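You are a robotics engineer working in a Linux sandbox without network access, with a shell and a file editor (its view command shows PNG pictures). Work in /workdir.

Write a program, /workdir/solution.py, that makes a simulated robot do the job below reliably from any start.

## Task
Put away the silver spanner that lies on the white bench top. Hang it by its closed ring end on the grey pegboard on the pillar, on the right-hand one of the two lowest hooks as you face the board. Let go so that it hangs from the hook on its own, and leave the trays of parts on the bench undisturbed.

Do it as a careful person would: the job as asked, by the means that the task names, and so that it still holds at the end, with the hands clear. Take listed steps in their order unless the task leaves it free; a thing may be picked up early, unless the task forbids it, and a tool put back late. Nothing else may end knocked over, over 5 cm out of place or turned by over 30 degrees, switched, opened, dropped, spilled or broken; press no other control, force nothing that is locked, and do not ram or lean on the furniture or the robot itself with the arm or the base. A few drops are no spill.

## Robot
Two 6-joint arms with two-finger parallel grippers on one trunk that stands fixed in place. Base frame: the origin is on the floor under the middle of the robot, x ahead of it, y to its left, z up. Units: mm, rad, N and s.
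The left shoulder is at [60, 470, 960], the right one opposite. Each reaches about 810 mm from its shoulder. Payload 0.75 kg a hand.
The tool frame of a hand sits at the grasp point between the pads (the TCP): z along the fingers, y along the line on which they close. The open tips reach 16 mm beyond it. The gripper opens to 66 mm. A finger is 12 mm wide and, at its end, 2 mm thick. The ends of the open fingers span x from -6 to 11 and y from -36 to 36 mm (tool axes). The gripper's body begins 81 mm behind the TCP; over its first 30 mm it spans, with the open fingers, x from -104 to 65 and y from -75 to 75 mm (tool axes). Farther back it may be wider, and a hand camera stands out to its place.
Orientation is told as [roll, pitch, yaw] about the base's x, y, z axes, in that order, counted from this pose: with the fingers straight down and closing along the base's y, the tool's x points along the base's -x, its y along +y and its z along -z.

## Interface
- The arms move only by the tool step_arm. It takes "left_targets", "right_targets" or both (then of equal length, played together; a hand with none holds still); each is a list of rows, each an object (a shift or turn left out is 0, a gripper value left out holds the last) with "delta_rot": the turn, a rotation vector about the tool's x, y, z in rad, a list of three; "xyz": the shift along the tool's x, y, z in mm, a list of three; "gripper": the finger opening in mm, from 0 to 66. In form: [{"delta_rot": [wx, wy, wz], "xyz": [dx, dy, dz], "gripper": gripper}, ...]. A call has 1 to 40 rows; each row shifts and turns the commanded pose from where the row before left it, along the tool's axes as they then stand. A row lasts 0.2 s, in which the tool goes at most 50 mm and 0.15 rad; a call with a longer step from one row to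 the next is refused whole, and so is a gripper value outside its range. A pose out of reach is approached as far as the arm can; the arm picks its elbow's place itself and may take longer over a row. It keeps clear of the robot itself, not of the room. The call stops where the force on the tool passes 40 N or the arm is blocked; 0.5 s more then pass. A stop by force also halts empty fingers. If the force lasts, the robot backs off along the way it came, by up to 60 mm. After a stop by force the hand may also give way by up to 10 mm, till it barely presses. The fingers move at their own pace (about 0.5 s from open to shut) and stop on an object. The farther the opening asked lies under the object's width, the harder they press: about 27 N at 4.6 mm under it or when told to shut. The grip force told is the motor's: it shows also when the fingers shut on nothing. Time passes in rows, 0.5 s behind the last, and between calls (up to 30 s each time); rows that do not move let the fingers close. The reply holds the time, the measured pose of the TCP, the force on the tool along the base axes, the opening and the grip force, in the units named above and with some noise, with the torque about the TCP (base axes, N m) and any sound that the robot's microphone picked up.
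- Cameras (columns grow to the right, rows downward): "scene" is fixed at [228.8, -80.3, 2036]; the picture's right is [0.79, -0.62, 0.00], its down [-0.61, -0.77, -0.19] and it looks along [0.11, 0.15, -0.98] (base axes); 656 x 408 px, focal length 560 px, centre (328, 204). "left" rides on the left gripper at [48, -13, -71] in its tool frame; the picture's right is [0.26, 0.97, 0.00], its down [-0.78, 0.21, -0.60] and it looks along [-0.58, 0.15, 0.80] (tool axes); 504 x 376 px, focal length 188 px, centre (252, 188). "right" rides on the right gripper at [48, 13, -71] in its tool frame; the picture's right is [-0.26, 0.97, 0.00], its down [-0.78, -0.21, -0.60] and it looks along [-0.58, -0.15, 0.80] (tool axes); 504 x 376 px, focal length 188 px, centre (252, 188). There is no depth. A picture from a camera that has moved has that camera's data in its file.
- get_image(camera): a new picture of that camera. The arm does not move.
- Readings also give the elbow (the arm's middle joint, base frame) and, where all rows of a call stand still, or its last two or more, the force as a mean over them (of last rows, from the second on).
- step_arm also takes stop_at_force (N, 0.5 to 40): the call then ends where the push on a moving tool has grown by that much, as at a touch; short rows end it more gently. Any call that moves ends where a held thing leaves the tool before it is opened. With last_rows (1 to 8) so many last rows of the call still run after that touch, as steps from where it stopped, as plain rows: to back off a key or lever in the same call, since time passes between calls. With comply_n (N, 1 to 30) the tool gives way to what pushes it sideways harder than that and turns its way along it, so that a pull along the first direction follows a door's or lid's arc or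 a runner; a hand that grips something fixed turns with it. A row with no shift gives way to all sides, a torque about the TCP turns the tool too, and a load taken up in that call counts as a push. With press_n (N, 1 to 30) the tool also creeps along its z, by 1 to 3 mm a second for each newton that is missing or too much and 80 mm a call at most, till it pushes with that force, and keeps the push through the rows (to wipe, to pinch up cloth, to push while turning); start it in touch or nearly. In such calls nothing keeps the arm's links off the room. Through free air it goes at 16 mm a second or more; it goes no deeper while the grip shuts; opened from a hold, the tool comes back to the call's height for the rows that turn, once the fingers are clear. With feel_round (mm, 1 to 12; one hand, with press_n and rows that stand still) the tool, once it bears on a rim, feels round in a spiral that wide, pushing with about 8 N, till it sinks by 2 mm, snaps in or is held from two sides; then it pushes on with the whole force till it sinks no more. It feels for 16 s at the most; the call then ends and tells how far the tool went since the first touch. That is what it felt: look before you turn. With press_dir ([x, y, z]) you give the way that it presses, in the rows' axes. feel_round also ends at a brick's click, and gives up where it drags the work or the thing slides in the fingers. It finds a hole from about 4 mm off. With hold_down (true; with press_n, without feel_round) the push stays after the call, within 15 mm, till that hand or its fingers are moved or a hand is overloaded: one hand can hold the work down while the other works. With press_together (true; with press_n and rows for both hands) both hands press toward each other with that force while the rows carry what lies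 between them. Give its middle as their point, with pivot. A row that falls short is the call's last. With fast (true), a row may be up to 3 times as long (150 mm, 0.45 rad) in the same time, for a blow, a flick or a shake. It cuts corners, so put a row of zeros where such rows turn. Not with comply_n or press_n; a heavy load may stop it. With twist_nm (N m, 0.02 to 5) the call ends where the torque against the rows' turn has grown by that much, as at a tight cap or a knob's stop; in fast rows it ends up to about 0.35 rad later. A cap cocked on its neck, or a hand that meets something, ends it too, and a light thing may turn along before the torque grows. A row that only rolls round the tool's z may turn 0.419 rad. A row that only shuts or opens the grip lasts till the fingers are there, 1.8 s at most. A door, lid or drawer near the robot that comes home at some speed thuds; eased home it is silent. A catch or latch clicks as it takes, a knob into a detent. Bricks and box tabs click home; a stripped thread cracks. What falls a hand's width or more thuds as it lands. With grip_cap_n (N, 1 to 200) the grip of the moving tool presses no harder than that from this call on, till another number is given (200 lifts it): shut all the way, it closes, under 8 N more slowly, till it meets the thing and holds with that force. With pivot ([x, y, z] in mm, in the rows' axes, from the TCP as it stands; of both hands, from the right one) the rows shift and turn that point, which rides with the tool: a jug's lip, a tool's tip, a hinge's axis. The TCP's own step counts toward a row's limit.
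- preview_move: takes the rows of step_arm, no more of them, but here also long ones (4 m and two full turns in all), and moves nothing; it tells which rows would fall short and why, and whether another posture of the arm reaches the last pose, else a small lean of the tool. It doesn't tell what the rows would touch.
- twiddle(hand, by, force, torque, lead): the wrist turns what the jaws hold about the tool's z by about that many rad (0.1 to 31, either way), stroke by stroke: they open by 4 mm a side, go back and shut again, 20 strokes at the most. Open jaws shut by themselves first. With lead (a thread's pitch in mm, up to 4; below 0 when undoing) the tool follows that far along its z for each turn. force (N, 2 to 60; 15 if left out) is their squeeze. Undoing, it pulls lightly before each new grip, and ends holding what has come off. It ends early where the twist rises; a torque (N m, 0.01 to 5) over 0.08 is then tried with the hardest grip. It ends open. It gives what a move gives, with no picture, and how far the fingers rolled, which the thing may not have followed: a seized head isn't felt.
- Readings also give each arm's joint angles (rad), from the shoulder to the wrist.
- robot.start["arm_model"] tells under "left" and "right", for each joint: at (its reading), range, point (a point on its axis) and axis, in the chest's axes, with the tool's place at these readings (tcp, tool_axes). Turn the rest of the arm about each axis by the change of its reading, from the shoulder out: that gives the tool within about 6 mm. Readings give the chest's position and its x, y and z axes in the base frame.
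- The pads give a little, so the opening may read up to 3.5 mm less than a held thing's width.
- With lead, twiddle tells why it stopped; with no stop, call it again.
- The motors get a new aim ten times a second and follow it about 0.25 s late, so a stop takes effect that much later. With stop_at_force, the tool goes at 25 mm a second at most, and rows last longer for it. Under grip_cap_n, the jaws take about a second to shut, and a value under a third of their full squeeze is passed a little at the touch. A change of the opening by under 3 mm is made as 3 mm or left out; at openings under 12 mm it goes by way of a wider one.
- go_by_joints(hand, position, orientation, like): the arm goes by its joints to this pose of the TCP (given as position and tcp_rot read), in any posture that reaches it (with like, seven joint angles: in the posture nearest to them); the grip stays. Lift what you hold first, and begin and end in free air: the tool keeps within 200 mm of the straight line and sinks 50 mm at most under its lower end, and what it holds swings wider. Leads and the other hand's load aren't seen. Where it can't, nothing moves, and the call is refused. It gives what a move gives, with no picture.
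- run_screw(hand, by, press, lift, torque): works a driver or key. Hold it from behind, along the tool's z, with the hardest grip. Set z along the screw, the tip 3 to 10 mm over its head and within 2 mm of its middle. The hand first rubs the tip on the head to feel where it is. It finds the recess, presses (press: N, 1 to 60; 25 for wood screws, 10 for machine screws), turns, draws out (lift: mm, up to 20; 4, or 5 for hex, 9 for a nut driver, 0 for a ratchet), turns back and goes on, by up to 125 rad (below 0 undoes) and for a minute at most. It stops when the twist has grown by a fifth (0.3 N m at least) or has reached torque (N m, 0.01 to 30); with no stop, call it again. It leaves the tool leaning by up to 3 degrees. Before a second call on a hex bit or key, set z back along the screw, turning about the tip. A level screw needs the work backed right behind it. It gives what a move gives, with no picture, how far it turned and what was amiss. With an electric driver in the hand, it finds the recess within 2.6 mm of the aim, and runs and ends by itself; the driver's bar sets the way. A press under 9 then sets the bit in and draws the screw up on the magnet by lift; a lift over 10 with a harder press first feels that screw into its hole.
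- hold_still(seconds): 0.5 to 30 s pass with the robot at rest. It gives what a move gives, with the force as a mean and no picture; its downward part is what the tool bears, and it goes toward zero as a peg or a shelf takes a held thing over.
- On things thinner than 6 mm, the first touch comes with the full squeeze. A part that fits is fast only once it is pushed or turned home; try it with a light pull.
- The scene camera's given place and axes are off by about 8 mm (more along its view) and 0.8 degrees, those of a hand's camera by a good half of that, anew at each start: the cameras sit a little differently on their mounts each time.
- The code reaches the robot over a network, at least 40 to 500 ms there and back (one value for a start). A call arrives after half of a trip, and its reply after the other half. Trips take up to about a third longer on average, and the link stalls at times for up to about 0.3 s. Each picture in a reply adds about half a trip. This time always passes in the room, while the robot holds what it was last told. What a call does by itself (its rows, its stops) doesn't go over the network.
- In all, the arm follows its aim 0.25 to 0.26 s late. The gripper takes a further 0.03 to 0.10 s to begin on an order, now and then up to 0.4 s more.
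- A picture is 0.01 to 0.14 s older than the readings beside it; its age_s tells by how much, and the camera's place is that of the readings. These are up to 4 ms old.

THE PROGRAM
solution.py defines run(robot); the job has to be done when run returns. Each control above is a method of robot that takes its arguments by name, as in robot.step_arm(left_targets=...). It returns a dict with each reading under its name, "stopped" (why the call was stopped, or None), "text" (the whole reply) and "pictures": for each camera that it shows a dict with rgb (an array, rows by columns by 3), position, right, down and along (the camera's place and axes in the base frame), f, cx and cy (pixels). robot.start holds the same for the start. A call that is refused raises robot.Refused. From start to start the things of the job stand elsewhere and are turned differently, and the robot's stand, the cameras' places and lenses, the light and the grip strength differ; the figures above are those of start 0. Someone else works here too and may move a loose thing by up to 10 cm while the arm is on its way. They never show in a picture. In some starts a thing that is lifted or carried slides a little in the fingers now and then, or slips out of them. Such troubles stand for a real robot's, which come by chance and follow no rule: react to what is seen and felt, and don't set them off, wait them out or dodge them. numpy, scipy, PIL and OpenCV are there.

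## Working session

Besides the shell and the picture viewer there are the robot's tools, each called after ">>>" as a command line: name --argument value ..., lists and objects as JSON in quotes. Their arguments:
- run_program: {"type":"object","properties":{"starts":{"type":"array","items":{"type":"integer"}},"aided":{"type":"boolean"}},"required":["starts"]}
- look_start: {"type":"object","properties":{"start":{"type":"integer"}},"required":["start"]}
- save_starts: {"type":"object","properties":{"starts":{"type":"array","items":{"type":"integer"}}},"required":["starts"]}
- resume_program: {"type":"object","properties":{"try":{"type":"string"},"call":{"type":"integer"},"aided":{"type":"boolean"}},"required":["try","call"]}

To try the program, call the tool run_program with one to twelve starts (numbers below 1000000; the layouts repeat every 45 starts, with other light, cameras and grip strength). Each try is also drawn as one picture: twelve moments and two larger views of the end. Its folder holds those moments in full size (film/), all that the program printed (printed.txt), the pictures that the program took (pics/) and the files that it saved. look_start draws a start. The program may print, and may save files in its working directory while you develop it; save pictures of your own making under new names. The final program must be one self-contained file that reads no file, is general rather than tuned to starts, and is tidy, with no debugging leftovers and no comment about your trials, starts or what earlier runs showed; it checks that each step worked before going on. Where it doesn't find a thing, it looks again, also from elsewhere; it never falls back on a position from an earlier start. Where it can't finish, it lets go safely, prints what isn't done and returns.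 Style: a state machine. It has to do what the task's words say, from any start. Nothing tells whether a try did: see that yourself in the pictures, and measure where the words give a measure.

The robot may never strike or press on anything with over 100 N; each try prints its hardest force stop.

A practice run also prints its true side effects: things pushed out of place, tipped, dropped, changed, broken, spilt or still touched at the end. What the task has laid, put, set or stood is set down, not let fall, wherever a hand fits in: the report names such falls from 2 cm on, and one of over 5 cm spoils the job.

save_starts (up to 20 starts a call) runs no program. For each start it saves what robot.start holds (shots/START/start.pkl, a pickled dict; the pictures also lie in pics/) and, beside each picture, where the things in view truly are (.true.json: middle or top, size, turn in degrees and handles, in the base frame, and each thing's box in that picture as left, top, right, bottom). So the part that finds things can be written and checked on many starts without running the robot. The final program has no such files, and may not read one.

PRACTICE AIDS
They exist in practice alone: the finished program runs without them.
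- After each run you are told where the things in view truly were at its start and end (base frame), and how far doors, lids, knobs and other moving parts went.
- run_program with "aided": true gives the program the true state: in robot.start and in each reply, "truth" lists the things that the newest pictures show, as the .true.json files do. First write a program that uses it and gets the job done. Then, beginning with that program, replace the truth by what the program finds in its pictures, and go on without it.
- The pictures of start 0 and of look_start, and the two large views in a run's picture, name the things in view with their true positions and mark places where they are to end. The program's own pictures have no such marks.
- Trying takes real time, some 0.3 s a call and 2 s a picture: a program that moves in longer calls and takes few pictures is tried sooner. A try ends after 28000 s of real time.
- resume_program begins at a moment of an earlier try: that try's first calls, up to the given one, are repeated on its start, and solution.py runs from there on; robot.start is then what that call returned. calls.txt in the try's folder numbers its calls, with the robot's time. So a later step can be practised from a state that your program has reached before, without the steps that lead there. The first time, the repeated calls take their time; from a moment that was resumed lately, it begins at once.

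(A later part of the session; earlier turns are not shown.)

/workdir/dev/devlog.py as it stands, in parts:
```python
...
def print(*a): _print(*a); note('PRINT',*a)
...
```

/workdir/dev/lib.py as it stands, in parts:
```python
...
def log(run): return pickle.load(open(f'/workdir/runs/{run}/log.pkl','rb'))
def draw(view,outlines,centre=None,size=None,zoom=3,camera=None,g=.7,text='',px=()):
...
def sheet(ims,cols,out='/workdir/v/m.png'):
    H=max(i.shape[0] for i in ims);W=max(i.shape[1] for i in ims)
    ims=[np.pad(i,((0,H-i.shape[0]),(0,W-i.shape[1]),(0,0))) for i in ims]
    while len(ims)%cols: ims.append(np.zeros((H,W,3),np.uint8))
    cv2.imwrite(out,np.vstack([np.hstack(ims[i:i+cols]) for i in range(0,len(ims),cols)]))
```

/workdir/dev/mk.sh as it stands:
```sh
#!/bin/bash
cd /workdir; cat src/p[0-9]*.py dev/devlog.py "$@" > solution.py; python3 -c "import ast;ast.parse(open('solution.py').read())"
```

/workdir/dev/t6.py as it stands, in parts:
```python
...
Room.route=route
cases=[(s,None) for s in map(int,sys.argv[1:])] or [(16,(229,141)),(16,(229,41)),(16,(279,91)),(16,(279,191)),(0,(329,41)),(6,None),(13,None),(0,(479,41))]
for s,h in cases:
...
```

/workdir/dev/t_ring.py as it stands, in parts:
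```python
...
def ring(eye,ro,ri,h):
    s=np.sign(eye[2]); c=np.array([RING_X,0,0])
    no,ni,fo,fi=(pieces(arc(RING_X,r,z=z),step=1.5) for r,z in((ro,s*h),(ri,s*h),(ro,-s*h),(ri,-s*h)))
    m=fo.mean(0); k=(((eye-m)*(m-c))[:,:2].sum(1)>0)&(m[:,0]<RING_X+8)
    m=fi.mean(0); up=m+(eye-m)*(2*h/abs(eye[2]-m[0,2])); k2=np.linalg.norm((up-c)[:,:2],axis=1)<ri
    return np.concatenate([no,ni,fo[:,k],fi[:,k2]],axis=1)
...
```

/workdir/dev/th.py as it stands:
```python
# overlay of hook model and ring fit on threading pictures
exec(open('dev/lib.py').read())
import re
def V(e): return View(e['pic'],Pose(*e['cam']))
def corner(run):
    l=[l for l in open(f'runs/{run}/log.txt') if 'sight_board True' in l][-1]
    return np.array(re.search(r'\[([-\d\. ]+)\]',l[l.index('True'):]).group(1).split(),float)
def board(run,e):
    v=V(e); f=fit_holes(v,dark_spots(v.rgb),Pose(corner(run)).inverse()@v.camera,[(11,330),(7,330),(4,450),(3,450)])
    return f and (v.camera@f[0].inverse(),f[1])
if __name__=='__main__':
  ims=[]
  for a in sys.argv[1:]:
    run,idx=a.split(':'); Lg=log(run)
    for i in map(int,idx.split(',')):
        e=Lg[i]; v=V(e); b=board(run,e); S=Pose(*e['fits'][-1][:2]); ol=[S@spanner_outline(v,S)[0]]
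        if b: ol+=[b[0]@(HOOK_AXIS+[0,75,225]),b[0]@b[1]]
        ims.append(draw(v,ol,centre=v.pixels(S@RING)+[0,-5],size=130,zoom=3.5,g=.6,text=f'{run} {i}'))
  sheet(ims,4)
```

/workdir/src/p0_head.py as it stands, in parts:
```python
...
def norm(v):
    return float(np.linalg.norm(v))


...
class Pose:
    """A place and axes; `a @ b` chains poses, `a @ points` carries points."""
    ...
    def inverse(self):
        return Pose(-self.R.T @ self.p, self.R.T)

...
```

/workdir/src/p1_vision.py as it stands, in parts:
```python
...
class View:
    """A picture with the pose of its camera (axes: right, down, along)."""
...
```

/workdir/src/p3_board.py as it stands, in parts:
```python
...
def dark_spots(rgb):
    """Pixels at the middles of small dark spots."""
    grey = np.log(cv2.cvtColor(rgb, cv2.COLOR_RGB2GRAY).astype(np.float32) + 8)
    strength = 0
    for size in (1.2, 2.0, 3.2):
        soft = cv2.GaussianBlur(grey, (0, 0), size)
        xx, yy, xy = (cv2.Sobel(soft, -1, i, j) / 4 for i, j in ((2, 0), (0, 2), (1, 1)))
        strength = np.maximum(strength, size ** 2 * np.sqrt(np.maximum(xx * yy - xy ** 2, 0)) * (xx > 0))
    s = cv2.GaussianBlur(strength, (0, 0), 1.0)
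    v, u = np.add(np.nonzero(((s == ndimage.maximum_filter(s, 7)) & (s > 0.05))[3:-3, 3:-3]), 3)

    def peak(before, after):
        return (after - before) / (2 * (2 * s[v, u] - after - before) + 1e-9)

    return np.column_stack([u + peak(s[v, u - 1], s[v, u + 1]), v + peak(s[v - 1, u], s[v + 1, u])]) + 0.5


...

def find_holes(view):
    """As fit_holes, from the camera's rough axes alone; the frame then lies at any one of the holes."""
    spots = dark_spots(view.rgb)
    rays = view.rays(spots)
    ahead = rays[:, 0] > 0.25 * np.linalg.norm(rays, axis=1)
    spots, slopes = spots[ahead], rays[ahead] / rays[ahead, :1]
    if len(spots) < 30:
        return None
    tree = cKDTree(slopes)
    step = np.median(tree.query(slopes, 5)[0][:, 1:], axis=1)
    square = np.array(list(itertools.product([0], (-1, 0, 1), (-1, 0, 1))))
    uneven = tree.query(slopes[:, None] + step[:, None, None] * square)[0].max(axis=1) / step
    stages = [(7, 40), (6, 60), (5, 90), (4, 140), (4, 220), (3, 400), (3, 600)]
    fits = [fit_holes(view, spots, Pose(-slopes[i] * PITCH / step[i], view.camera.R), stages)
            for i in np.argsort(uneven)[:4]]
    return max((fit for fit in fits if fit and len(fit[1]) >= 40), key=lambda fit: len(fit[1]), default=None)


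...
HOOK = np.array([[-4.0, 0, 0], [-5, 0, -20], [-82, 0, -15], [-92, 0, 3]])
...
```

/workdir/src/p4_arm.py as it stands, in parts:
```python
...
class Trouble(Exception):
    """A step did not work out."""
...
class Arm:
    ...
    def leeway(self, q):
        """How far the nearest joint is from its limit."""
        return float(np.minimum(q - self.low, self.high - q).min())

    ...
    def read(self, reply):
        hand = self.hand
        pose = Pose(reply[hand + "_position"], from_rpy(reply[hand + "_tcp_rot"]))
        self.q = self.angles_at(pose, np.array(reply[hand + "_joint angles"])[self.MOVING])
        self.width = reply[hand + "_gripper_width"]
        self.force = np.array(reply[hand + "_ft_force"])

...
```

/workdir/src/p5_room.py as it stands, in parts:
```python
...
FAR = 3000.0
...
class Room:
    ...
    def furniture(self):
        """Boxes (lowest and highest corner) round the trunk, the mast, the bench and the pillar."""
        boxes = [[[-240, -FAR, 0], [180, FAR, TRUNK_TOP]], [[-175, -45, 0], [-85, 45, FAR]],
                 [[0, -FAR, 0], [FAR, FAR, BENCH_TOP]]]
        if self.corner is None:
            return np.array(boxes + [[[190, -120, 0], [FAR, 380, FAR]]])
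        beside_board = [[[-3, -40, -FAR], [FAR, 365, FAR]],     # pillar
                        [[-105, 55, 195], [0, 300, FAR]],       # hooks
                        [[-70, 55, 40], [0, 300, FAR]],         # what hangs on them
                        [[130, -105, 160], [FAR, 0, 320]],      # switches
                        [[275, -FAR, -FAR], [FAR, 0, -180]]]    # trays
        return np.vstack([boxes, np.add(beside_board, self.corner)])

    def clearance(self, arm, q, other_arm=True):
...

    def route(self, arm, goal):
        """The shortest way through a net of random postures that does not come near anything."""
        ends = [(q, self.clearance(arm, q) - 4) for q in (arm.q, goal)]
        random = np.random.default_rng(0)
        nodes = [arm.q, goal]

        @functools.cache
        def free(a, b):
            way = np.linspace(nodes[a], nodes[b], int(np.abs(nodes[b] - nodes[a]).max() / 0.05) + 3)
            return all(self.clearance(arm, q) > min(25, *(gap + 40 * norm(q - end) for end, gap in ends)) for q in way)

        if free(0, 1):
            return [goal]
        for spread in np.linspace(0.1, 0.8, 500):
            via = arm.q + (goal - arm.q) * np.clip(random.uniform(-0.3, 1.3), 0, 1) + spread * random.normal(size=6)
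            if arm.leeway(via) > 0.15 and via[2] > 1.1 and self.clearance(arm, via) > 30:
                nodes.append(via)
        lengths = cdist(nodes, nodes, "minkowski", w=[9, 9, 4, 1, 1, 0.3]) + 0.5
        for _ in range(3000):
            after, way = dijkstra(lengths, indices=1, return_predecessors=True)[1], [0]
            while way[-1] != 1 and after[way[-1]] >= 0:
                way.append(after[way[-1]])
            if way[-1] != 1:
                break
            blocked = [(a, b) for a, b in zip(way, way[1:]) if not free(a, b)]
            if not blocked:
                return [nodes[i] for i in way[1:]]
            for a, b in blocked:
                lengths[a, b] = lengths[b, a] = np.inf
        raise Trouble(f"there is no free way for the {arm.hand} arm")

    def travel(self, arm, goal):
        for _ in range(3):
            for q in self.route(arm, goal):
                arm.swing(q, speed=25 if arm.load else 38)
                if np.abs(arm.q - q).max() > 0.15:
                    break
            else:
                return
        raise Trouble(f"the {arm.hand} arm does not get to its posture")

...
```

View /workdir/v/m.png

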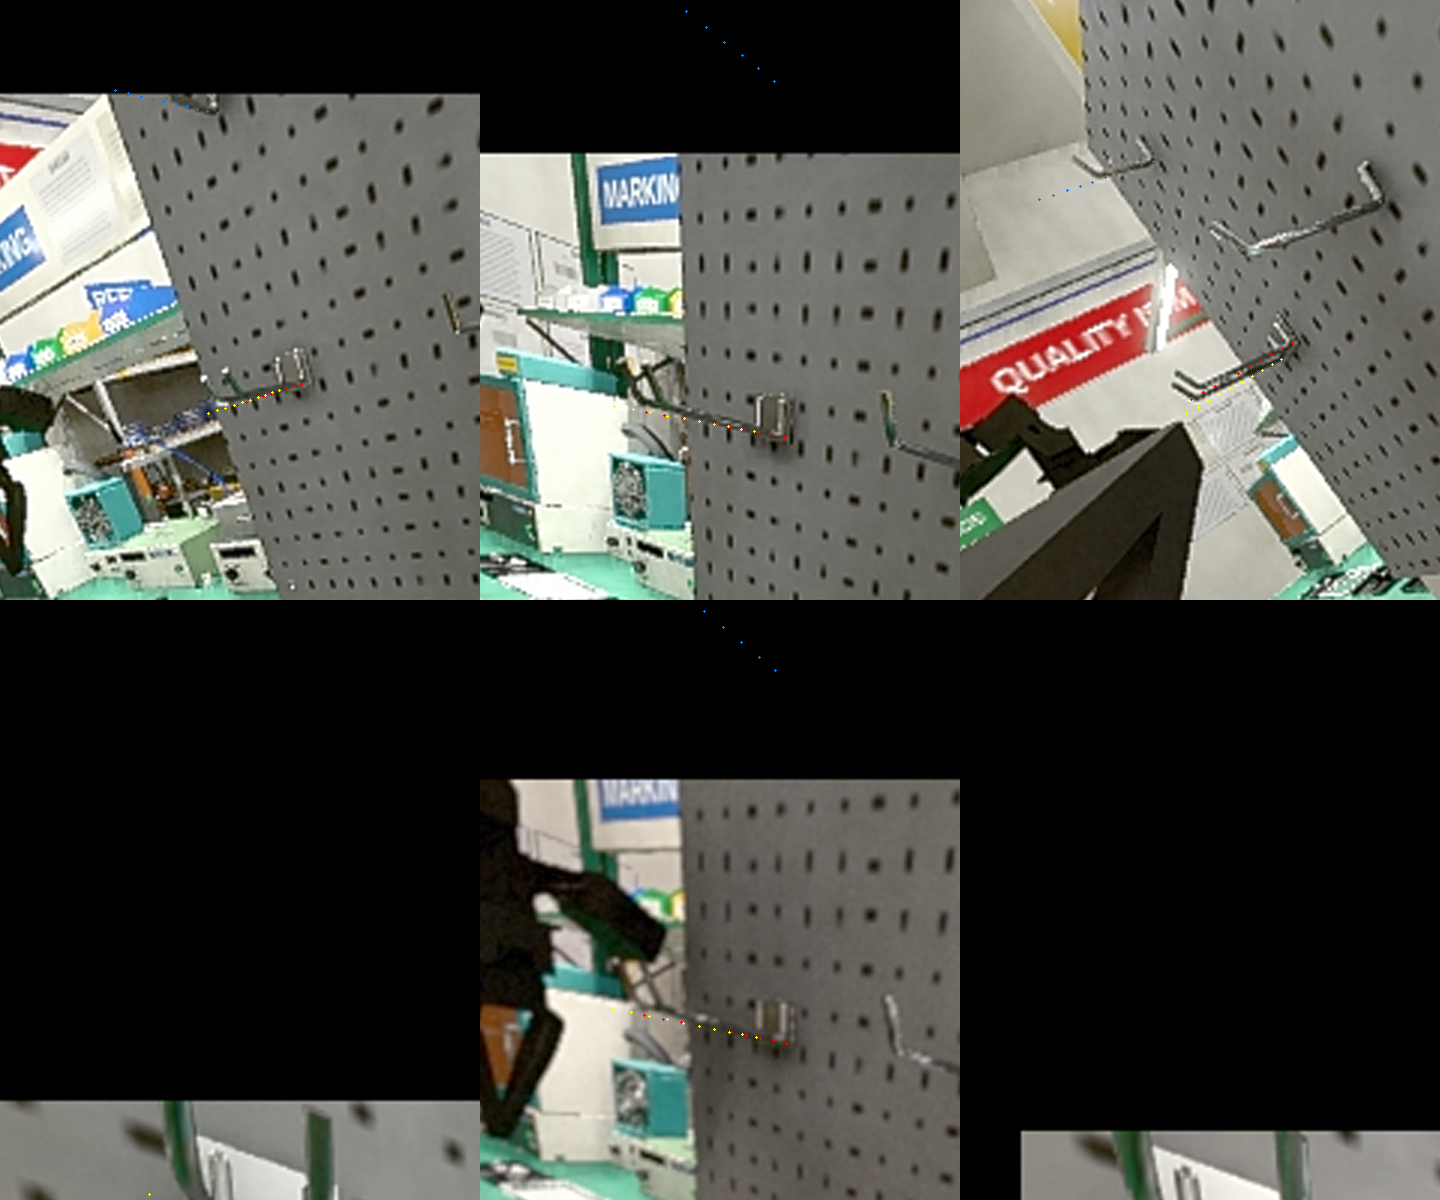

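```bash
cd /workdir && python3 - <<'E'
import re
p='src/p5_room.py'; s=open(p).read()
s=s.replace("""                        [[-105, 55, 195], [0, 300, FAR]],       # hooks
                        [[-70, 55, 40], [0, 300, FAR]],         # what hangs on them
""","""                        [[-100, 60, 195], [0, 270, FAR]],       # hooks
                        [[-70, 55, 40], [0, 95, FAR]],          # where the spanner is to hang
""")
a=s.index("    def route(self"); b=s.index("    def travel(")
s=s[:a]+'''    def route(self, arm, goal):
        """Postures to pass on a way that does not come near anything, by growing a tree from either end."""
        ends = [(q, self.clearance(arm, q) - 4) for q in (arm.q, goal)]
        random, weights = np.random.default_rng(0), np.array([3, 3, 2, 1, 1, 0.6])

        def advance(begin, end):
            """The last posture on a direct swing up to which it is free."""
            way = np.linspace(begin, end, int(np.abs(end - begin).max() / 0.05) + 3)
            for last, q in zip(way, way[1:]):
                if self.clearance(arm, q) < min(22, *(gap + 40 * norm(q - end) for end, gap in ends)):
                    return last
            return end

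        def free(begin, end):
            return advance(begin, end) is end

        def grow(tree, toward):
            """Add a branch to a tree, which is a list of ways from its root."""
            way = min(tree, key=lambda way: norm((way[-1] - toward) * weights))
            q = advance(way[-1], toward)
            if q is toward or norm(q - way[-1]) > 0.15:
                tree.append(way + [q if q is toward else q + 0.2 * (way[-1] - q)])
            return tree[-1]

        if free(arm.q, goal):
            return [goal]
        trees, ways = [[[arm.q]], [[goal]]], []
        for count, spread in enumerate(np.linspace(0.25, 1.0, 3000)):
            via = arm.q + (goal - arm.q) * np.clip(random.uniform(-0.3, 1.3), 0, 1) + spread * random.normal(size=6)
            if arm.leeway(via) > 0.15 and via[2] > 1.1:
                first = grow(trees[count % 2], via)
                second = grow(trees[1 - count % 2], first[-1])
                if second[-1] is first[-1]:
                    ways.append((first + second[-2::-1])[::1 - 2 * (count % 2)])
            if len(ways) == 5:
                break
        if not ways:
            raise Trouble(f"there is no free way for the {arm.hand} arm")
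        way = min(ways, key=lambda way: np.linalg.norm(np.diff(way, axis=0) * weights, axis=1).sum())
        short = [arm.q]
        while way:
            reached = next((i for i in range(len(way) - 1, 0, -1) if free(short[-1], way[i])), 0)
            short, way = short + [way[reached]], way[reached + 1:]
        return short[1:]

'''+s[b:]
open(p,'w').write(s)
E
sed -i 's/(16,(279,191)),/(16,(279,191)),(16,(229,191)),/' dev/t6.py; time python3 dev/t6.py
```

```text
16 (229, 141) r2c0 r1c1 r1c0 r1c0 l3c1 l1c1 l1c0 | r1c0 r1c0 G0 r1c0 l1c0 r2c0 r1c0 | s8 l2c12 0 0 0 0 0 0 0 0 0 1 rows 465
16 (229, 41) r2c0 r1c0 r1c0 r1c0 l3c0 l1c0 l1c0 | l1c0 r1c0 r1c0 G1 r1c0 l1c0 r3c0 r1c0 | s12 l3c12 0 0 0 0 0 0 0 0 0 11 rows 474
16 (279, 91) r2c0 r1c0 r1c0 r1c0 l4c0 l1c0 l1c0 | l1c0 r1c0 r1c0 G1 r1c0 l1c0 r2c0 r1c0 | s4 l2c11 0 0 0 0 0 0 0 0 0 0 rows 446
16 (279, 191) r2c0 r1c0 r1c0 r1c0 l3c1 l1c0 l1c0 | r1c0 r1c0 G2 r1c0 l1c0 r2c0 r1c0 | s4 l2c11 0 0 0 0 0 0 0 0 0 0 rows 458
16 (229, 191) r2c0 r1c9 r1c0 r1c0 l5c5 l1c2 l1c1 | r1c0 r1c0 G1 r1c0 l1c0 r3c0 r1c0 | s8 l2c12 1 0 0 0 0 0 0 0 0 2 rows 488
0 (329, 41) r3c0 r1c0 r1c0 r1c0 l2c0 l1c0 l1c0 | l2c0 r1c0 r1c0 G0 r1c0 l1c0 r2c0 r1c0 | s8 l2c12 0 0 0 0 0 0 0 0 0 0 rows 433
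6 [429.0, 41.0] r3c0 r1c0 r1c1 r1c0 l2c0 l1c0 l1c0 | l1c0 r1c0 r1c0 G1 r1c0 l1c0 r3c0 r1c0 | s12 l1c12 0 0 0 0 0 0 0 0 0 0 rows 483
13 [479.0, 91.0] r2c0 r1c0 r1c0 r1c0 l1c0 l1c0 l1c0 | l1c0 r1c0 r1c0 G19 P2/94 G2 r1c0 l1c0 r3c0 r1c0 | s8 l1c11 0 0 0 0 0 0 0 0 0 0 rows 467
0 (479, 41) r3c0 r1c0 r1c0 r1c0 l1c0 l1c0 l1c0 | l1c0 r1c0 r1c0 G3 r1c0 l1c0 r1c0 r2c0 | s12 l1c12 0 2 1 0 0 0 0 0 0 0 rows 460
real	0m16.408s
user	0m16.503s
sys	0m0.100s
```

```bash
cd /workdir && sed -i 's/gap + 40 \* norm(q - end) for end, gap in ends/gap + 40 * norm(q - root) for root, gap in ends/' src/p5_room.py && dev/mk.sh
```

```text
(no output)
```

>>> run_program --starts '[16,2,13]' --aided true

```text
start 16: the program ran to its end; ended at 289 s after 131 calls; force stops 0; side effects: none; picture: runs/013_start16/film.png
truly, at the start (base frame, mm): spanner middle [431.0, -112.0, 804.0], turned 79.0 degrees; bottom right pegboard hook top [229.0, 141.0, 1227.0], turned -90.0 degrees
truly, at the end (base frame, mm): spanner middle [235.0, 141.0, 1144.0], turned -176.0 degrees; bottom right pegboard hook top [229.0, 141.0, 1227.0], turned -90.0 degrees
truly, parts that move: machine fan switch turns from 0 (shut) to 90 (open) degrees: -0 at the start, -0 to -0 on the way, -0 at the end
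Trouble in thread: the board's holes do not show.
The spanner hangs on the hook.
find_boar find_hook find_span pick_up hand_over go_to_hoo thread recover go_to_hoo thread let_go check_han t=288

start 2: the program ran to its end; ended at 227 s after 107 calls; force stops 0; side effects: none; picture: runs/013_start2/film.png
truly, at the start (base frame, mm): spanner middle [535.0, -173.0, 804.0], turned 85.0 degrees; bottom right pegboard hook top [379.0, 191.0, 1227.0], turned -90.0 degrees
truly, at the end (base frame, mm): spanner middle [382.0, 191.0, 1145.0], turned 177.0 degrees; bottom right pegboard hook top [379.0, 191.0, 1227.0], turned -90.0 degrees
truly, parts that move: machine fan switch turns from 0 (shut) to 90 (open) degrees: -0 at the start, -0 to -0 on the way, -0 at the end
Trouble in pick_up: the spanner is no longer where it lay.
The spanner hangs on the hook.
find_boar find_hook find_span pick_up recover find_span pick_up hand_over go_to_hoo thread let_go check_han t=227

start 13: the program ran to its end; ended at 295 s after 117 calls; force stops 0; side effects: none; picture: runs/013_start13/film.png
truly, at the start (base frame, mm): spanner middle [689.0, -262.0, 804.0], turned 89.0 degrees; bottom right pegboard hook top [479.0, 91.0, 1227.0], turned -90.0 degrees
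truly, at the end (base frame, mm): spanner middle [481.0, 91.0, 1145.0], turned -179.0 degrees; bottom right pegboard hook top [479.0, 91.0, 1227.0], turned -90.0 degrees; machine fan switch middle [732.0, -60.0, 1255.0], turned to -0.0 degrees (shut 0.0, open 90.0)
truly, parts that move: machine fan switch turns from 0 (shut) to 90 (open) degrees: -0 at the start, -0 to -0 on the way, -0 at the end; aisle fan switch turns from 0 (shut) to 90 (open) degrees: 0 at the start, 0 to 0 on the way, 0 at the end
The spanner hangs on the hook.
find_boar find_hook find_span pick_up pull_clos find_span pick_up hand_over go_to_hoo thread let_go check_han t=295
```

```bash
cd /workdir && grep -v "  mv\|find_held" runs/013_start16/log.txt | cut -c1-220 | sed -n '1,200p' | tail -75; python3 dev/bias.py 013_start16 013_start2 013_start13
```

```text
[112]    grip left 48 48.0
[130] look 12 left hand_over [91.0, 0.0, 1168.0] 113.0 111
[135] look 13 left hand_over [91.0, 1.0, 1169.0] 113.0 111
[142] look 14 left hand_over [91.0, 1.0, 1170.0] 113.0 111
[144]    grip left 0 10.2
[146]    grip right 40 39.4
[149] == go_to_hook
[155] look 15 left go_to_hook [90.0, 1.0, 1170.0] 111.0 111
[165] == thread
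[165] look 16 left thread [91.0, 166.0, 1233.0] 157.0 141
[165]    see_ring stage 0 err [-4.8  1.8 -2.8] aside 5.85 wire 56.97 inhand [39.4  1.  15.4] [-0.94 -0.02 -0.34] drift [ 1.3 -2.3 -0.9]
[169] look 17 left thread [122.0, 166.0, 1223.0] 156.0 144
[169]    see_ring stage 1 err [-1.2 -0.3 -0.3] aside 1.24 wire 24.81 inhand [39.5  0.9 14.8] [-0.94 -0.01 -0.33] drift [ 1.1 -2.7 -0.1]
[171] look 18 left thread [127.0, 166.0, 1212.0] 157.0 145
[171]    see_ring stage 2 err [-1.7 -0.1 -0.3] aside 1.67 wire 12.18 inhand [39.6  0.9 14.6] [-0.95 -0.01 -0.33] drift [ 1.4 -3.2 -0.3]
[173] look 19 left thread [128.0, 166.0, 1212.0] 157.0 144
[173]    see_ring stage 2 err [-0.9  0.1 -1.3] aside 1.37 wire 10.9 inhand [39.5  1.  15.3] [-0.94 -0.01 -0.34] drift [ 1.6 -3.4  0.1]
[176] look 20 left thread [130.0, 166.0, 1204.0] 157.0 144
[176]    see_ring stage 3 err [-3.  -0.4 -1.5] aside 3.38 wire 4.94 inhand [39.6  0.9 14.5] [-0.95 -0.01 -0.32] drift [ 1.8 -2.7  0.9]
[178] look 21 left thread [131.0, 167.0, 1206.0] 157.0 145
[178]    see_ring stage 3 err [-1.9  0.1 -1. ] aside 2.18 wire 4.14 inhand [39.6  0.9 15. ] [-0.94 -0.01 -0.33] drift [ 2.4 -2.6  0.9]
[180] look 22 left thread [135.0, 166.0, 1199.0] 157.0 145
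[180]    see_ring stage 4 err [-1.5  0.5  0.9] aside 1.0 wire 1.01 inhand [39.7  0.9 14.3] [-0.95 -0.01 -0.32] drift [ 1.9 -3.7 -0.6]
[184] look 23 left thread [143.0, 164.0, 1183.0] 157.0 138
[184]    see_ring stage 5 err [-2.5  0.5 -0.6] aside 2.53 wire 2.53 inhand [39.8  0.9 13.7] [-0.95 -0.01 -0.3 ] drift [ 2.  -3.8 -0. ]
[186] look 24 left thread [144.0, 164.0, 1185.0] 158.0 138
[186]    see_ring stage 5 err [ 0.1  1.3 -0.5] aside 1.29 wire 1.29 inhand [39.8  1.  14.3] [-0.95 -0.01 -0.32] drift [ 1.7 -3.8  0.3]
[193] look 25 left thread [166.0, 155.0, 1160.0] 158.0 119
[193]    see_ring stage 6 err [-1.8 -0.3 -1.5] aside 2.39 wire 1.53 inhand [39.8  0.9 13.3] [-0.96 -0.01 -0.3 ] drift [ 2.  -4.3  0.1]
[199] look 26 left thread [201.0, 149.0, 1148.0] 155.0 102
[199]    see_ring stage 7 err [ 0.7  1.8 -2.7] aside 1.92 wire 3.2 inhand [40.1  0.9 11.9] [-0.97 -0.01 -0.26] drift [ 2.4 -4.7  0.9]
[203] look 27 left thread [234.0, 144.0, 1145.0] 150.0 93
[203] PRINT Trouble in thread: the board's holes do not show.
[203] == recover
[205]    grip left 0 9.9
[206]    grip right 48 47.4
[230] == go_to_hook
[230] look 28 left go_to_hook [96.0, 161.0, 1236.0] 158.0 140
[233] == thread
[233] look 29 left thread [102.0, 172.0, 1236.0] 147.0 139
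[233]    see_ring stage 0 err [ 0.2 -1.7  2.1] aside 2.06 wire 56.35 inhand [40.3  1.  11.4] [-0.97 -0.01 -0.25] drift [ 0.9 -2.2 -1.2]
[236] look 30 left thread [126.0, 177.0, 1222.0] 146.0 144
[236]    see_ring stage 1 err [-1.7  0.2 -2.1] aside 2.54 wire 23.58 inhand [40.3  1.  12. ] [-0.96 -0.01 -0.26] drift [ 0.9 -3.  -1. ]
[238] look 31 left thread [127.0, 178.0, 1222.0] 145.0 143
[238]    see_ring stage 1 err [-1.8  0.7 -1.3] aside 2.34 wire 24.39 inhand [40.3  0.9 11.3] [-0.97 -0.01 -0.25] drift [ 1.4 -3.  -0.6]
[241] look 32 left thread [133.0, 178.0, 1212.0] 145.0 144
[241]    see_ring stage 2 err [-2.1 -0.5 -1.5] aside 2.63 wire 11.47 inhand [40.3  0.9 11.9] [-0.97 -0.01 -0.26] drift [ 1.4 -3.1 -0. ]
[243] look 33 left thread [134.0, 178.0, 1212.0] 145.0 144
[243]    see_ring stage 2 err [-0.8  0.4 -1.1] aside 1.34 wire 11.0 inhand [40.3  1.  11.6] [-0.97 -0.01 -0.26] drift [ 2.1 -3.1 -0.1]
[245] look 34 left thread [138.0, 178.0, 1205.0] 145.0 143
[245]    see_ring stage 3 err [-2.2 -0.1 -0.1] aside 1.97 wire 4.86 inhand [40.4  1.  11.2] [-0.97 -0.01 -0.25] drift [ 1.7 -3.4 -0.2]
[247] look 35 left thread [140.0, 177.0, 1198.0] 145.0 144
[247]    see_ring stage 4 err [-2.3 -1.4 -2.8] aside 3.67 wire 3.67 inhand [40.3  1.  11.9] [-0.96 -0.01 -0.26] drift [ 1.6 -2.7  0.9]
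[250] look 36 left thread [141.0, 177.0, 1199.0] 145.0 143
[250]    see_ring stage 4 err [-1.5 -1.5 -0.2] aside 2.02 wire 2.03 inhand [40.4  1.  11.2] [-0.97 -0.01 -0.25] drift [ 1.7 -2.7  0.3]
[253] look 37 left thread [148.0, 173.0, 1184.0] 146.0 137
[253]    see_ring stage 5 err [-2.  -1.8 -2.4] aside 3.43 wire 3.43 inhand [40.3  1.  12. ] [-0.96 -0.01 -0.26] drift [ 1.9 -2.9  1. ]
[256] look 38 left thread [148.0, 174.0, 1185.0] 146.0 136
[256]    see_ring stage 5 err [-2.3  0.5  0.5] aside 1.9 wire 1.9 inhand [40.4  1.  11.2] [-0.97 -0.01 -0.25] drift [ 1.8 -3.3  0.6]
[262] look 39 left thread [168.0, 162.0, 1161.0] 147.0 119
[262]    see_ring stage 6 err [-3.  -0.9 -3.5] aside 4.47 wire 3.83 inhand [40.3  1.  12. ] [-0.96 -0.01 -0.26] drift [ 4.4 -4.5  2.5]
[264] look 40 left thread [169.0, 161.0, 1164.0] 148.0 119
[264]    see_ring stage 6 err [ 0.1 -0.9  2.5] aside 1.55 wire 2.34 inhand [40.6  1.  10.5] [-0.97 -0.01 -0.23] drift [ 1.1 -3.7 -0.3]
[270] look 41 left thread [198.0, 152.0, 1149.0] 147.0 103
[270]    see_ring stage 7 err [-0.6  1.1 -2.7] aside 2.09 wire 2.91 inhand [40.4  1.1 11.3] [-0.97 -0.02 -0.25] drift [ 3.1 -4.5  1.2]
[275] look 42 left thread [234.0, 144.0, 1145.0] 141.0 93
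[275]    see_ring stage 8 err [ 1.7  0.5 -2.8] aside 0.53 wire 2.77 inhand [40.3  0.9 11. ] [-0.97 -0.01 -0.24] drift [ 2.1 -5.9  0.9]
[275] == let_go
[277] look 43 left let_go [233.0, 144.0, 1145.0] 148.0 94
[277]    see_ring stage 8 err [ 0.9  1.3 -3.7] aside 1.63 wire 3.84 inhand [40.2  1.2 11.3] [-0.97 -0.02 -0.25] drift [ 1.7 -6.7  1.8]
[282]    grip left 22 21.8
[283]    grip left 60 59.8
[283] == check_hanging
[286] look 44 left check_hanging [235.0, 141.0, 1144.0] -176.0 93
[288] PRINT The spanner hangs on the hook.
root-top [57.12  0.38 16.25] L 78.0440243350453 true ring is further along sight by -0.8920314807272638 rms 0.6960541342993537
013_start16 26 [ 0.02 -0.28  0.3 ] [0.62 0.44 0.81] pitch est-true -0.0 0.8 hang [array([-0.5,  0.3, -1. ])]
013_start2 17 [-0.24  0.17 -0.35] [0.74 0.43 0.63] pitch est-true -1.0 0.9 hang [array([-0.2, -0.2, -0.2])]
013_start13 19 [ 0.19  0.23 -0.09] [0.69 0.8  0.66] pitch est-true 0.5 0.8 hang [array([ 0.7, -0.3,  0.2])]
```

View /workdir/runs/013_start16/film.png

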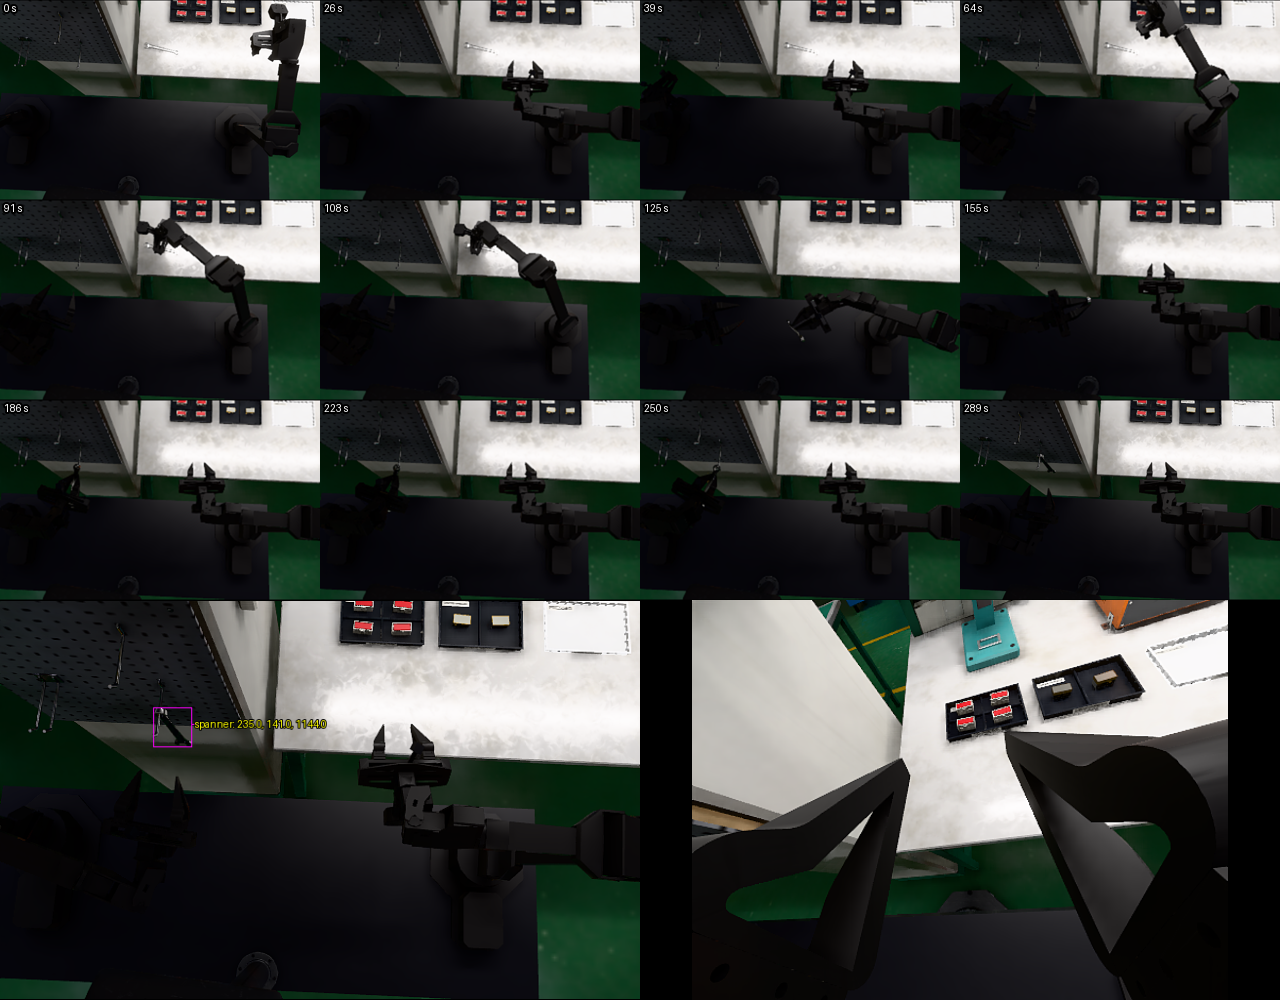

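```bash
cd /workdir && cat > dev/t11.py <<'E'
exec(open('dev/lib.py').read())
run=sys.argv[1]; Lg=log(run); ims=[]
for i in map(int,sys.argv[2:]):
    e=Lg[i]; v=View(e['pic'],Pose(*e['cam'])); f=find_holes(v); sp=dark_spots(v.rgb)
    print(i,len(sp),f and len(f[1]))
    ims.append(draw(v,[f[1]] if f else [],zoom=1.5,camera=f and f[0],px=sp))
sheet(ims,2)
E
python3 dev/t11.py 013_start16 26 27 42 43
```

```text
26 385 44
27 367 None
42 369 45
43 376 45
```

View /workdir/v/m.png

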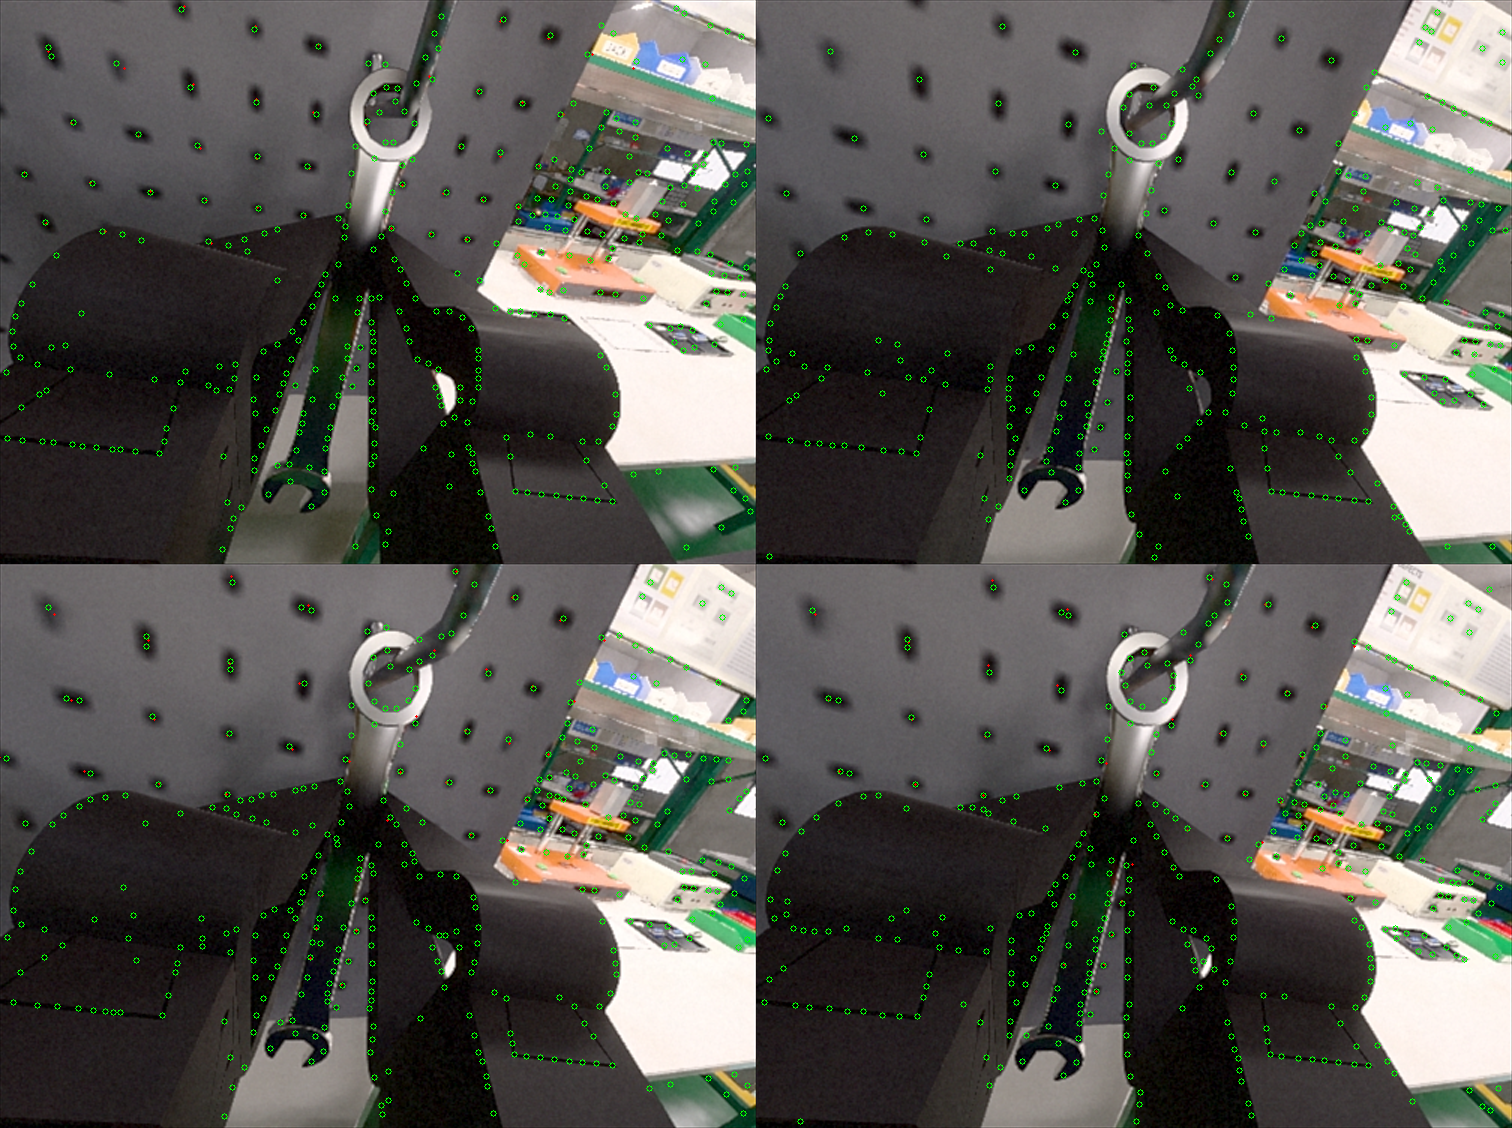

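```bash
cd /workdir && cp src/p3_board.py /tmp/p3_old.py && python3 - <<'E'
p='src/p3_board.py'; s=open(p).read()
s=s.replace('''    v, u = np.add(np.nonzero(((s == ndimage.maximum_filter(s, 7)) & (s > 0.05))[3:-3, 3:-3]), 3)
''','''    soft = cv2.GaussianBlur(grey, (0, 0), 0.8)
    rings = (np.abs(np.hypot(*np.mgrid[-r:r + 1, -r:r + 1]) - r) < 0.6 for r in (3, 5, 8, 12))
    apart = np.max([cv2.erode(soft, ring.astype(np.uint8)) for ring in rings], axis=0) > soft + 0.12
    v, u = np.add(np.nonzero(((s == ndimage.maximum_filter(s, 7)) & (s > 0.05) & apart)[3:-3, 3:-3]), 3)
''').replace('"""Pixels at the middles of small dark spots."""','"""Pixels at the middles of small spots that are darker than all round them."""')
s=s.replace('''def find_holes(view):''','''def find_holes(view, least):''').replace("len(fit[1]) >= 40","len(fit[1]) >= least").replace("if len(spots) < 30:","if len(spots) < least:")
open(p,'w').write(s)
E
cat > dev/t12.py <<'E'
exec(open('dev/lib.py').read())
new=(dark_spots,find_holes); G=dict(globals()); exec(open('/tmp/p3_old.py').read(),G)
for run in sys.argv[1:]:
    Lg=log(run); out=[]
    txt=[l for l in open(f'runs/{run}/log.txt') if 'sight_board' in l][-1]
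    corner=np.array(eval('['+','.join(txt.split('[')[2].split(']')[0].split())+']'))
    for i,e in enumerate(Lg):
        if e['tag'] not in ('find_board','find_hook','thread','let_go','check_hanging'): continue
        v=View(e['pic'],Pose(*e['cam'])); r=[]
        for f in (G['find_holes'](v),find_holes(v,12)):
            if f is None: r.append((0,np.full(3,np.nan))); continue
            b=v.camera@f[0].inverse(); h=b@(np.round((b.inverse()@(corner+[0,75,225]))/25)*[0,25,25]+HOOK[3])
            r.append((len(f[1]),h-corner-[0,75,225]-HOOK[3]))
        out.append(f'{r[0][0]}>{r[1][0]}:{norm(r[0][1]-r[1][1]):.1f}')
    print(run,' '.join(out))
E
python3 dev/t12.py 013_start16 013_start2 013_start13 012_start6 012_start28 012_start14 011_start0 011_start11; sed -i 's/find_holes(v)/find_holes(v,12)/' dev/t11.py;  python3 dev/t11.py 013_start16 26 27 0 44
```

```text
013_start16 117>116:0.1 118>115:0.1 75>74:0.0 113>107:0.1 99>99:0.0 125>120:0.1 86>85:0.1 85>83:0.1 88>87:0.1 84>83:0.1 85>83:0.3 88>85:0.1 85>84:0.1 68>65:0.9 70>65:0.9 53>50:0.4 44>35:0.8 0>30:nan 84>83:0.1 84>80:0.1 79>78:0.1 79>77:0.4 77>73:0.2 75>73:0.1 74>64:0.3 73>69:0.1 65>61:0.3 66>64:0.4 47>41:1.6 48>43:1.3 49>41:1.5 45>35:2.7 45>35:1.1 79>79:0.3
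013_start2 132>123:0.3 171>169:0.1 118>117:0.0 111>109:0.2 100>99:0.0 117>115:0.0 109>107:0.0 100>100:0.0 99>97:0.1 99>98:0.1 97>96:0.1 103>98:0.1 94>93:0.4 94>93:0.0 94>93:0.3 98>96:0.1 79>81:0.6 81>75:0.7 70>67:0.3 73>73:0.0 59>52:0.5 61>53:0.4 61>55:0.4 95>92:0.1
013_start13 206>201:0.1 187>186:0.0 208>200:0.2 122>121:0.0 98>97:0.0 118>114:0.3 113>110:0.2 103>103:0.0 112>112:0.0 101>101:0.0 105>101:0.3 97>96:0.1 97>97:0.0 98>97:0.2 100>94:0.6 95>95:0.0 99>99:0.0 102>95:0.4 93>90:0.1 79>76:0.2 62>59:0.3 66>62:0.1 64>59:0.2 61>55:0.2 66>59:0.4 83>79:0.1
012_start6 195>194:0.0 199>197:0.0 185>184:0.0 121>116:0.2 96>94:0.1 111>109:0.0 71>70:0.1 59>55:0.4 59>54:0.2 61>57:0.8 59>57:0.5 48>40:1.3 0>29:nan 0>27:nan 0>30:nan 0>30:nan 0>30:nan 72>71:0.1
012_start28 90>90:0.0 183>179:0.1 85>81:0.2 109>104:0.2 103>101:0.1 113>112:0.0 103>100:0.1 102>101:0.1 95>95:0.0 101>98:0.2 98>92:0.2 88>88:0.0 76>72:0.6 77>72:0.3 66>64:0.1 58>51:0.4 65>56:1.1 56>54:0.1 94>88:0.1
012_start14 181>180:0.1 191>190:0.0 144>139:0.0 114>108:0.0 102>99:0.1 120>114:0.1 108>107:0.1 109>107:0.1 104>105:0.2 105>102:0.3 108>107:0.3 106>106:0.2 100>101:0.6 103>101:0.2 99>97:0.0 101>101:0.0 95>87:0.6 73>70:0.2 82>70:0.4 65>53:0.3 62>58:0.3 59>58:0.1 62>54:1.2 97>92:0.2
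011_start0 136>135:0.0 187>183:0.1 111>110:0.0 126>124:0.0 103>102:0.0 132>128:0.2 105>104:0.0 95>94:0.1 97>93:0.5 90>90:0.0 91>85:1.0 91>86:0.2 70>64:0.2 66>54:1.5 58>56:0.1 43>43:0.6 42>41:0.2 47>40:1.0 51>39:0.6 84>78:0.2
011_start11 128>124:0.1 163>162:0.0 101>100:0.1 113>110:0.2 109>108:0.0 122>120:0.2 108>108:0.0 103>102:0.0 108>103:0.1 102>97:0.2 97>93:0.3 95>92:0.1 82>79:0.1 80>77:0.1 64>63:0.2 55>47:0.1 56>48:1.0 64>47:1.4 63>46:0.3 88>82:0.2
26 127 35
27 122 30
0 180 116
44 151 79
```

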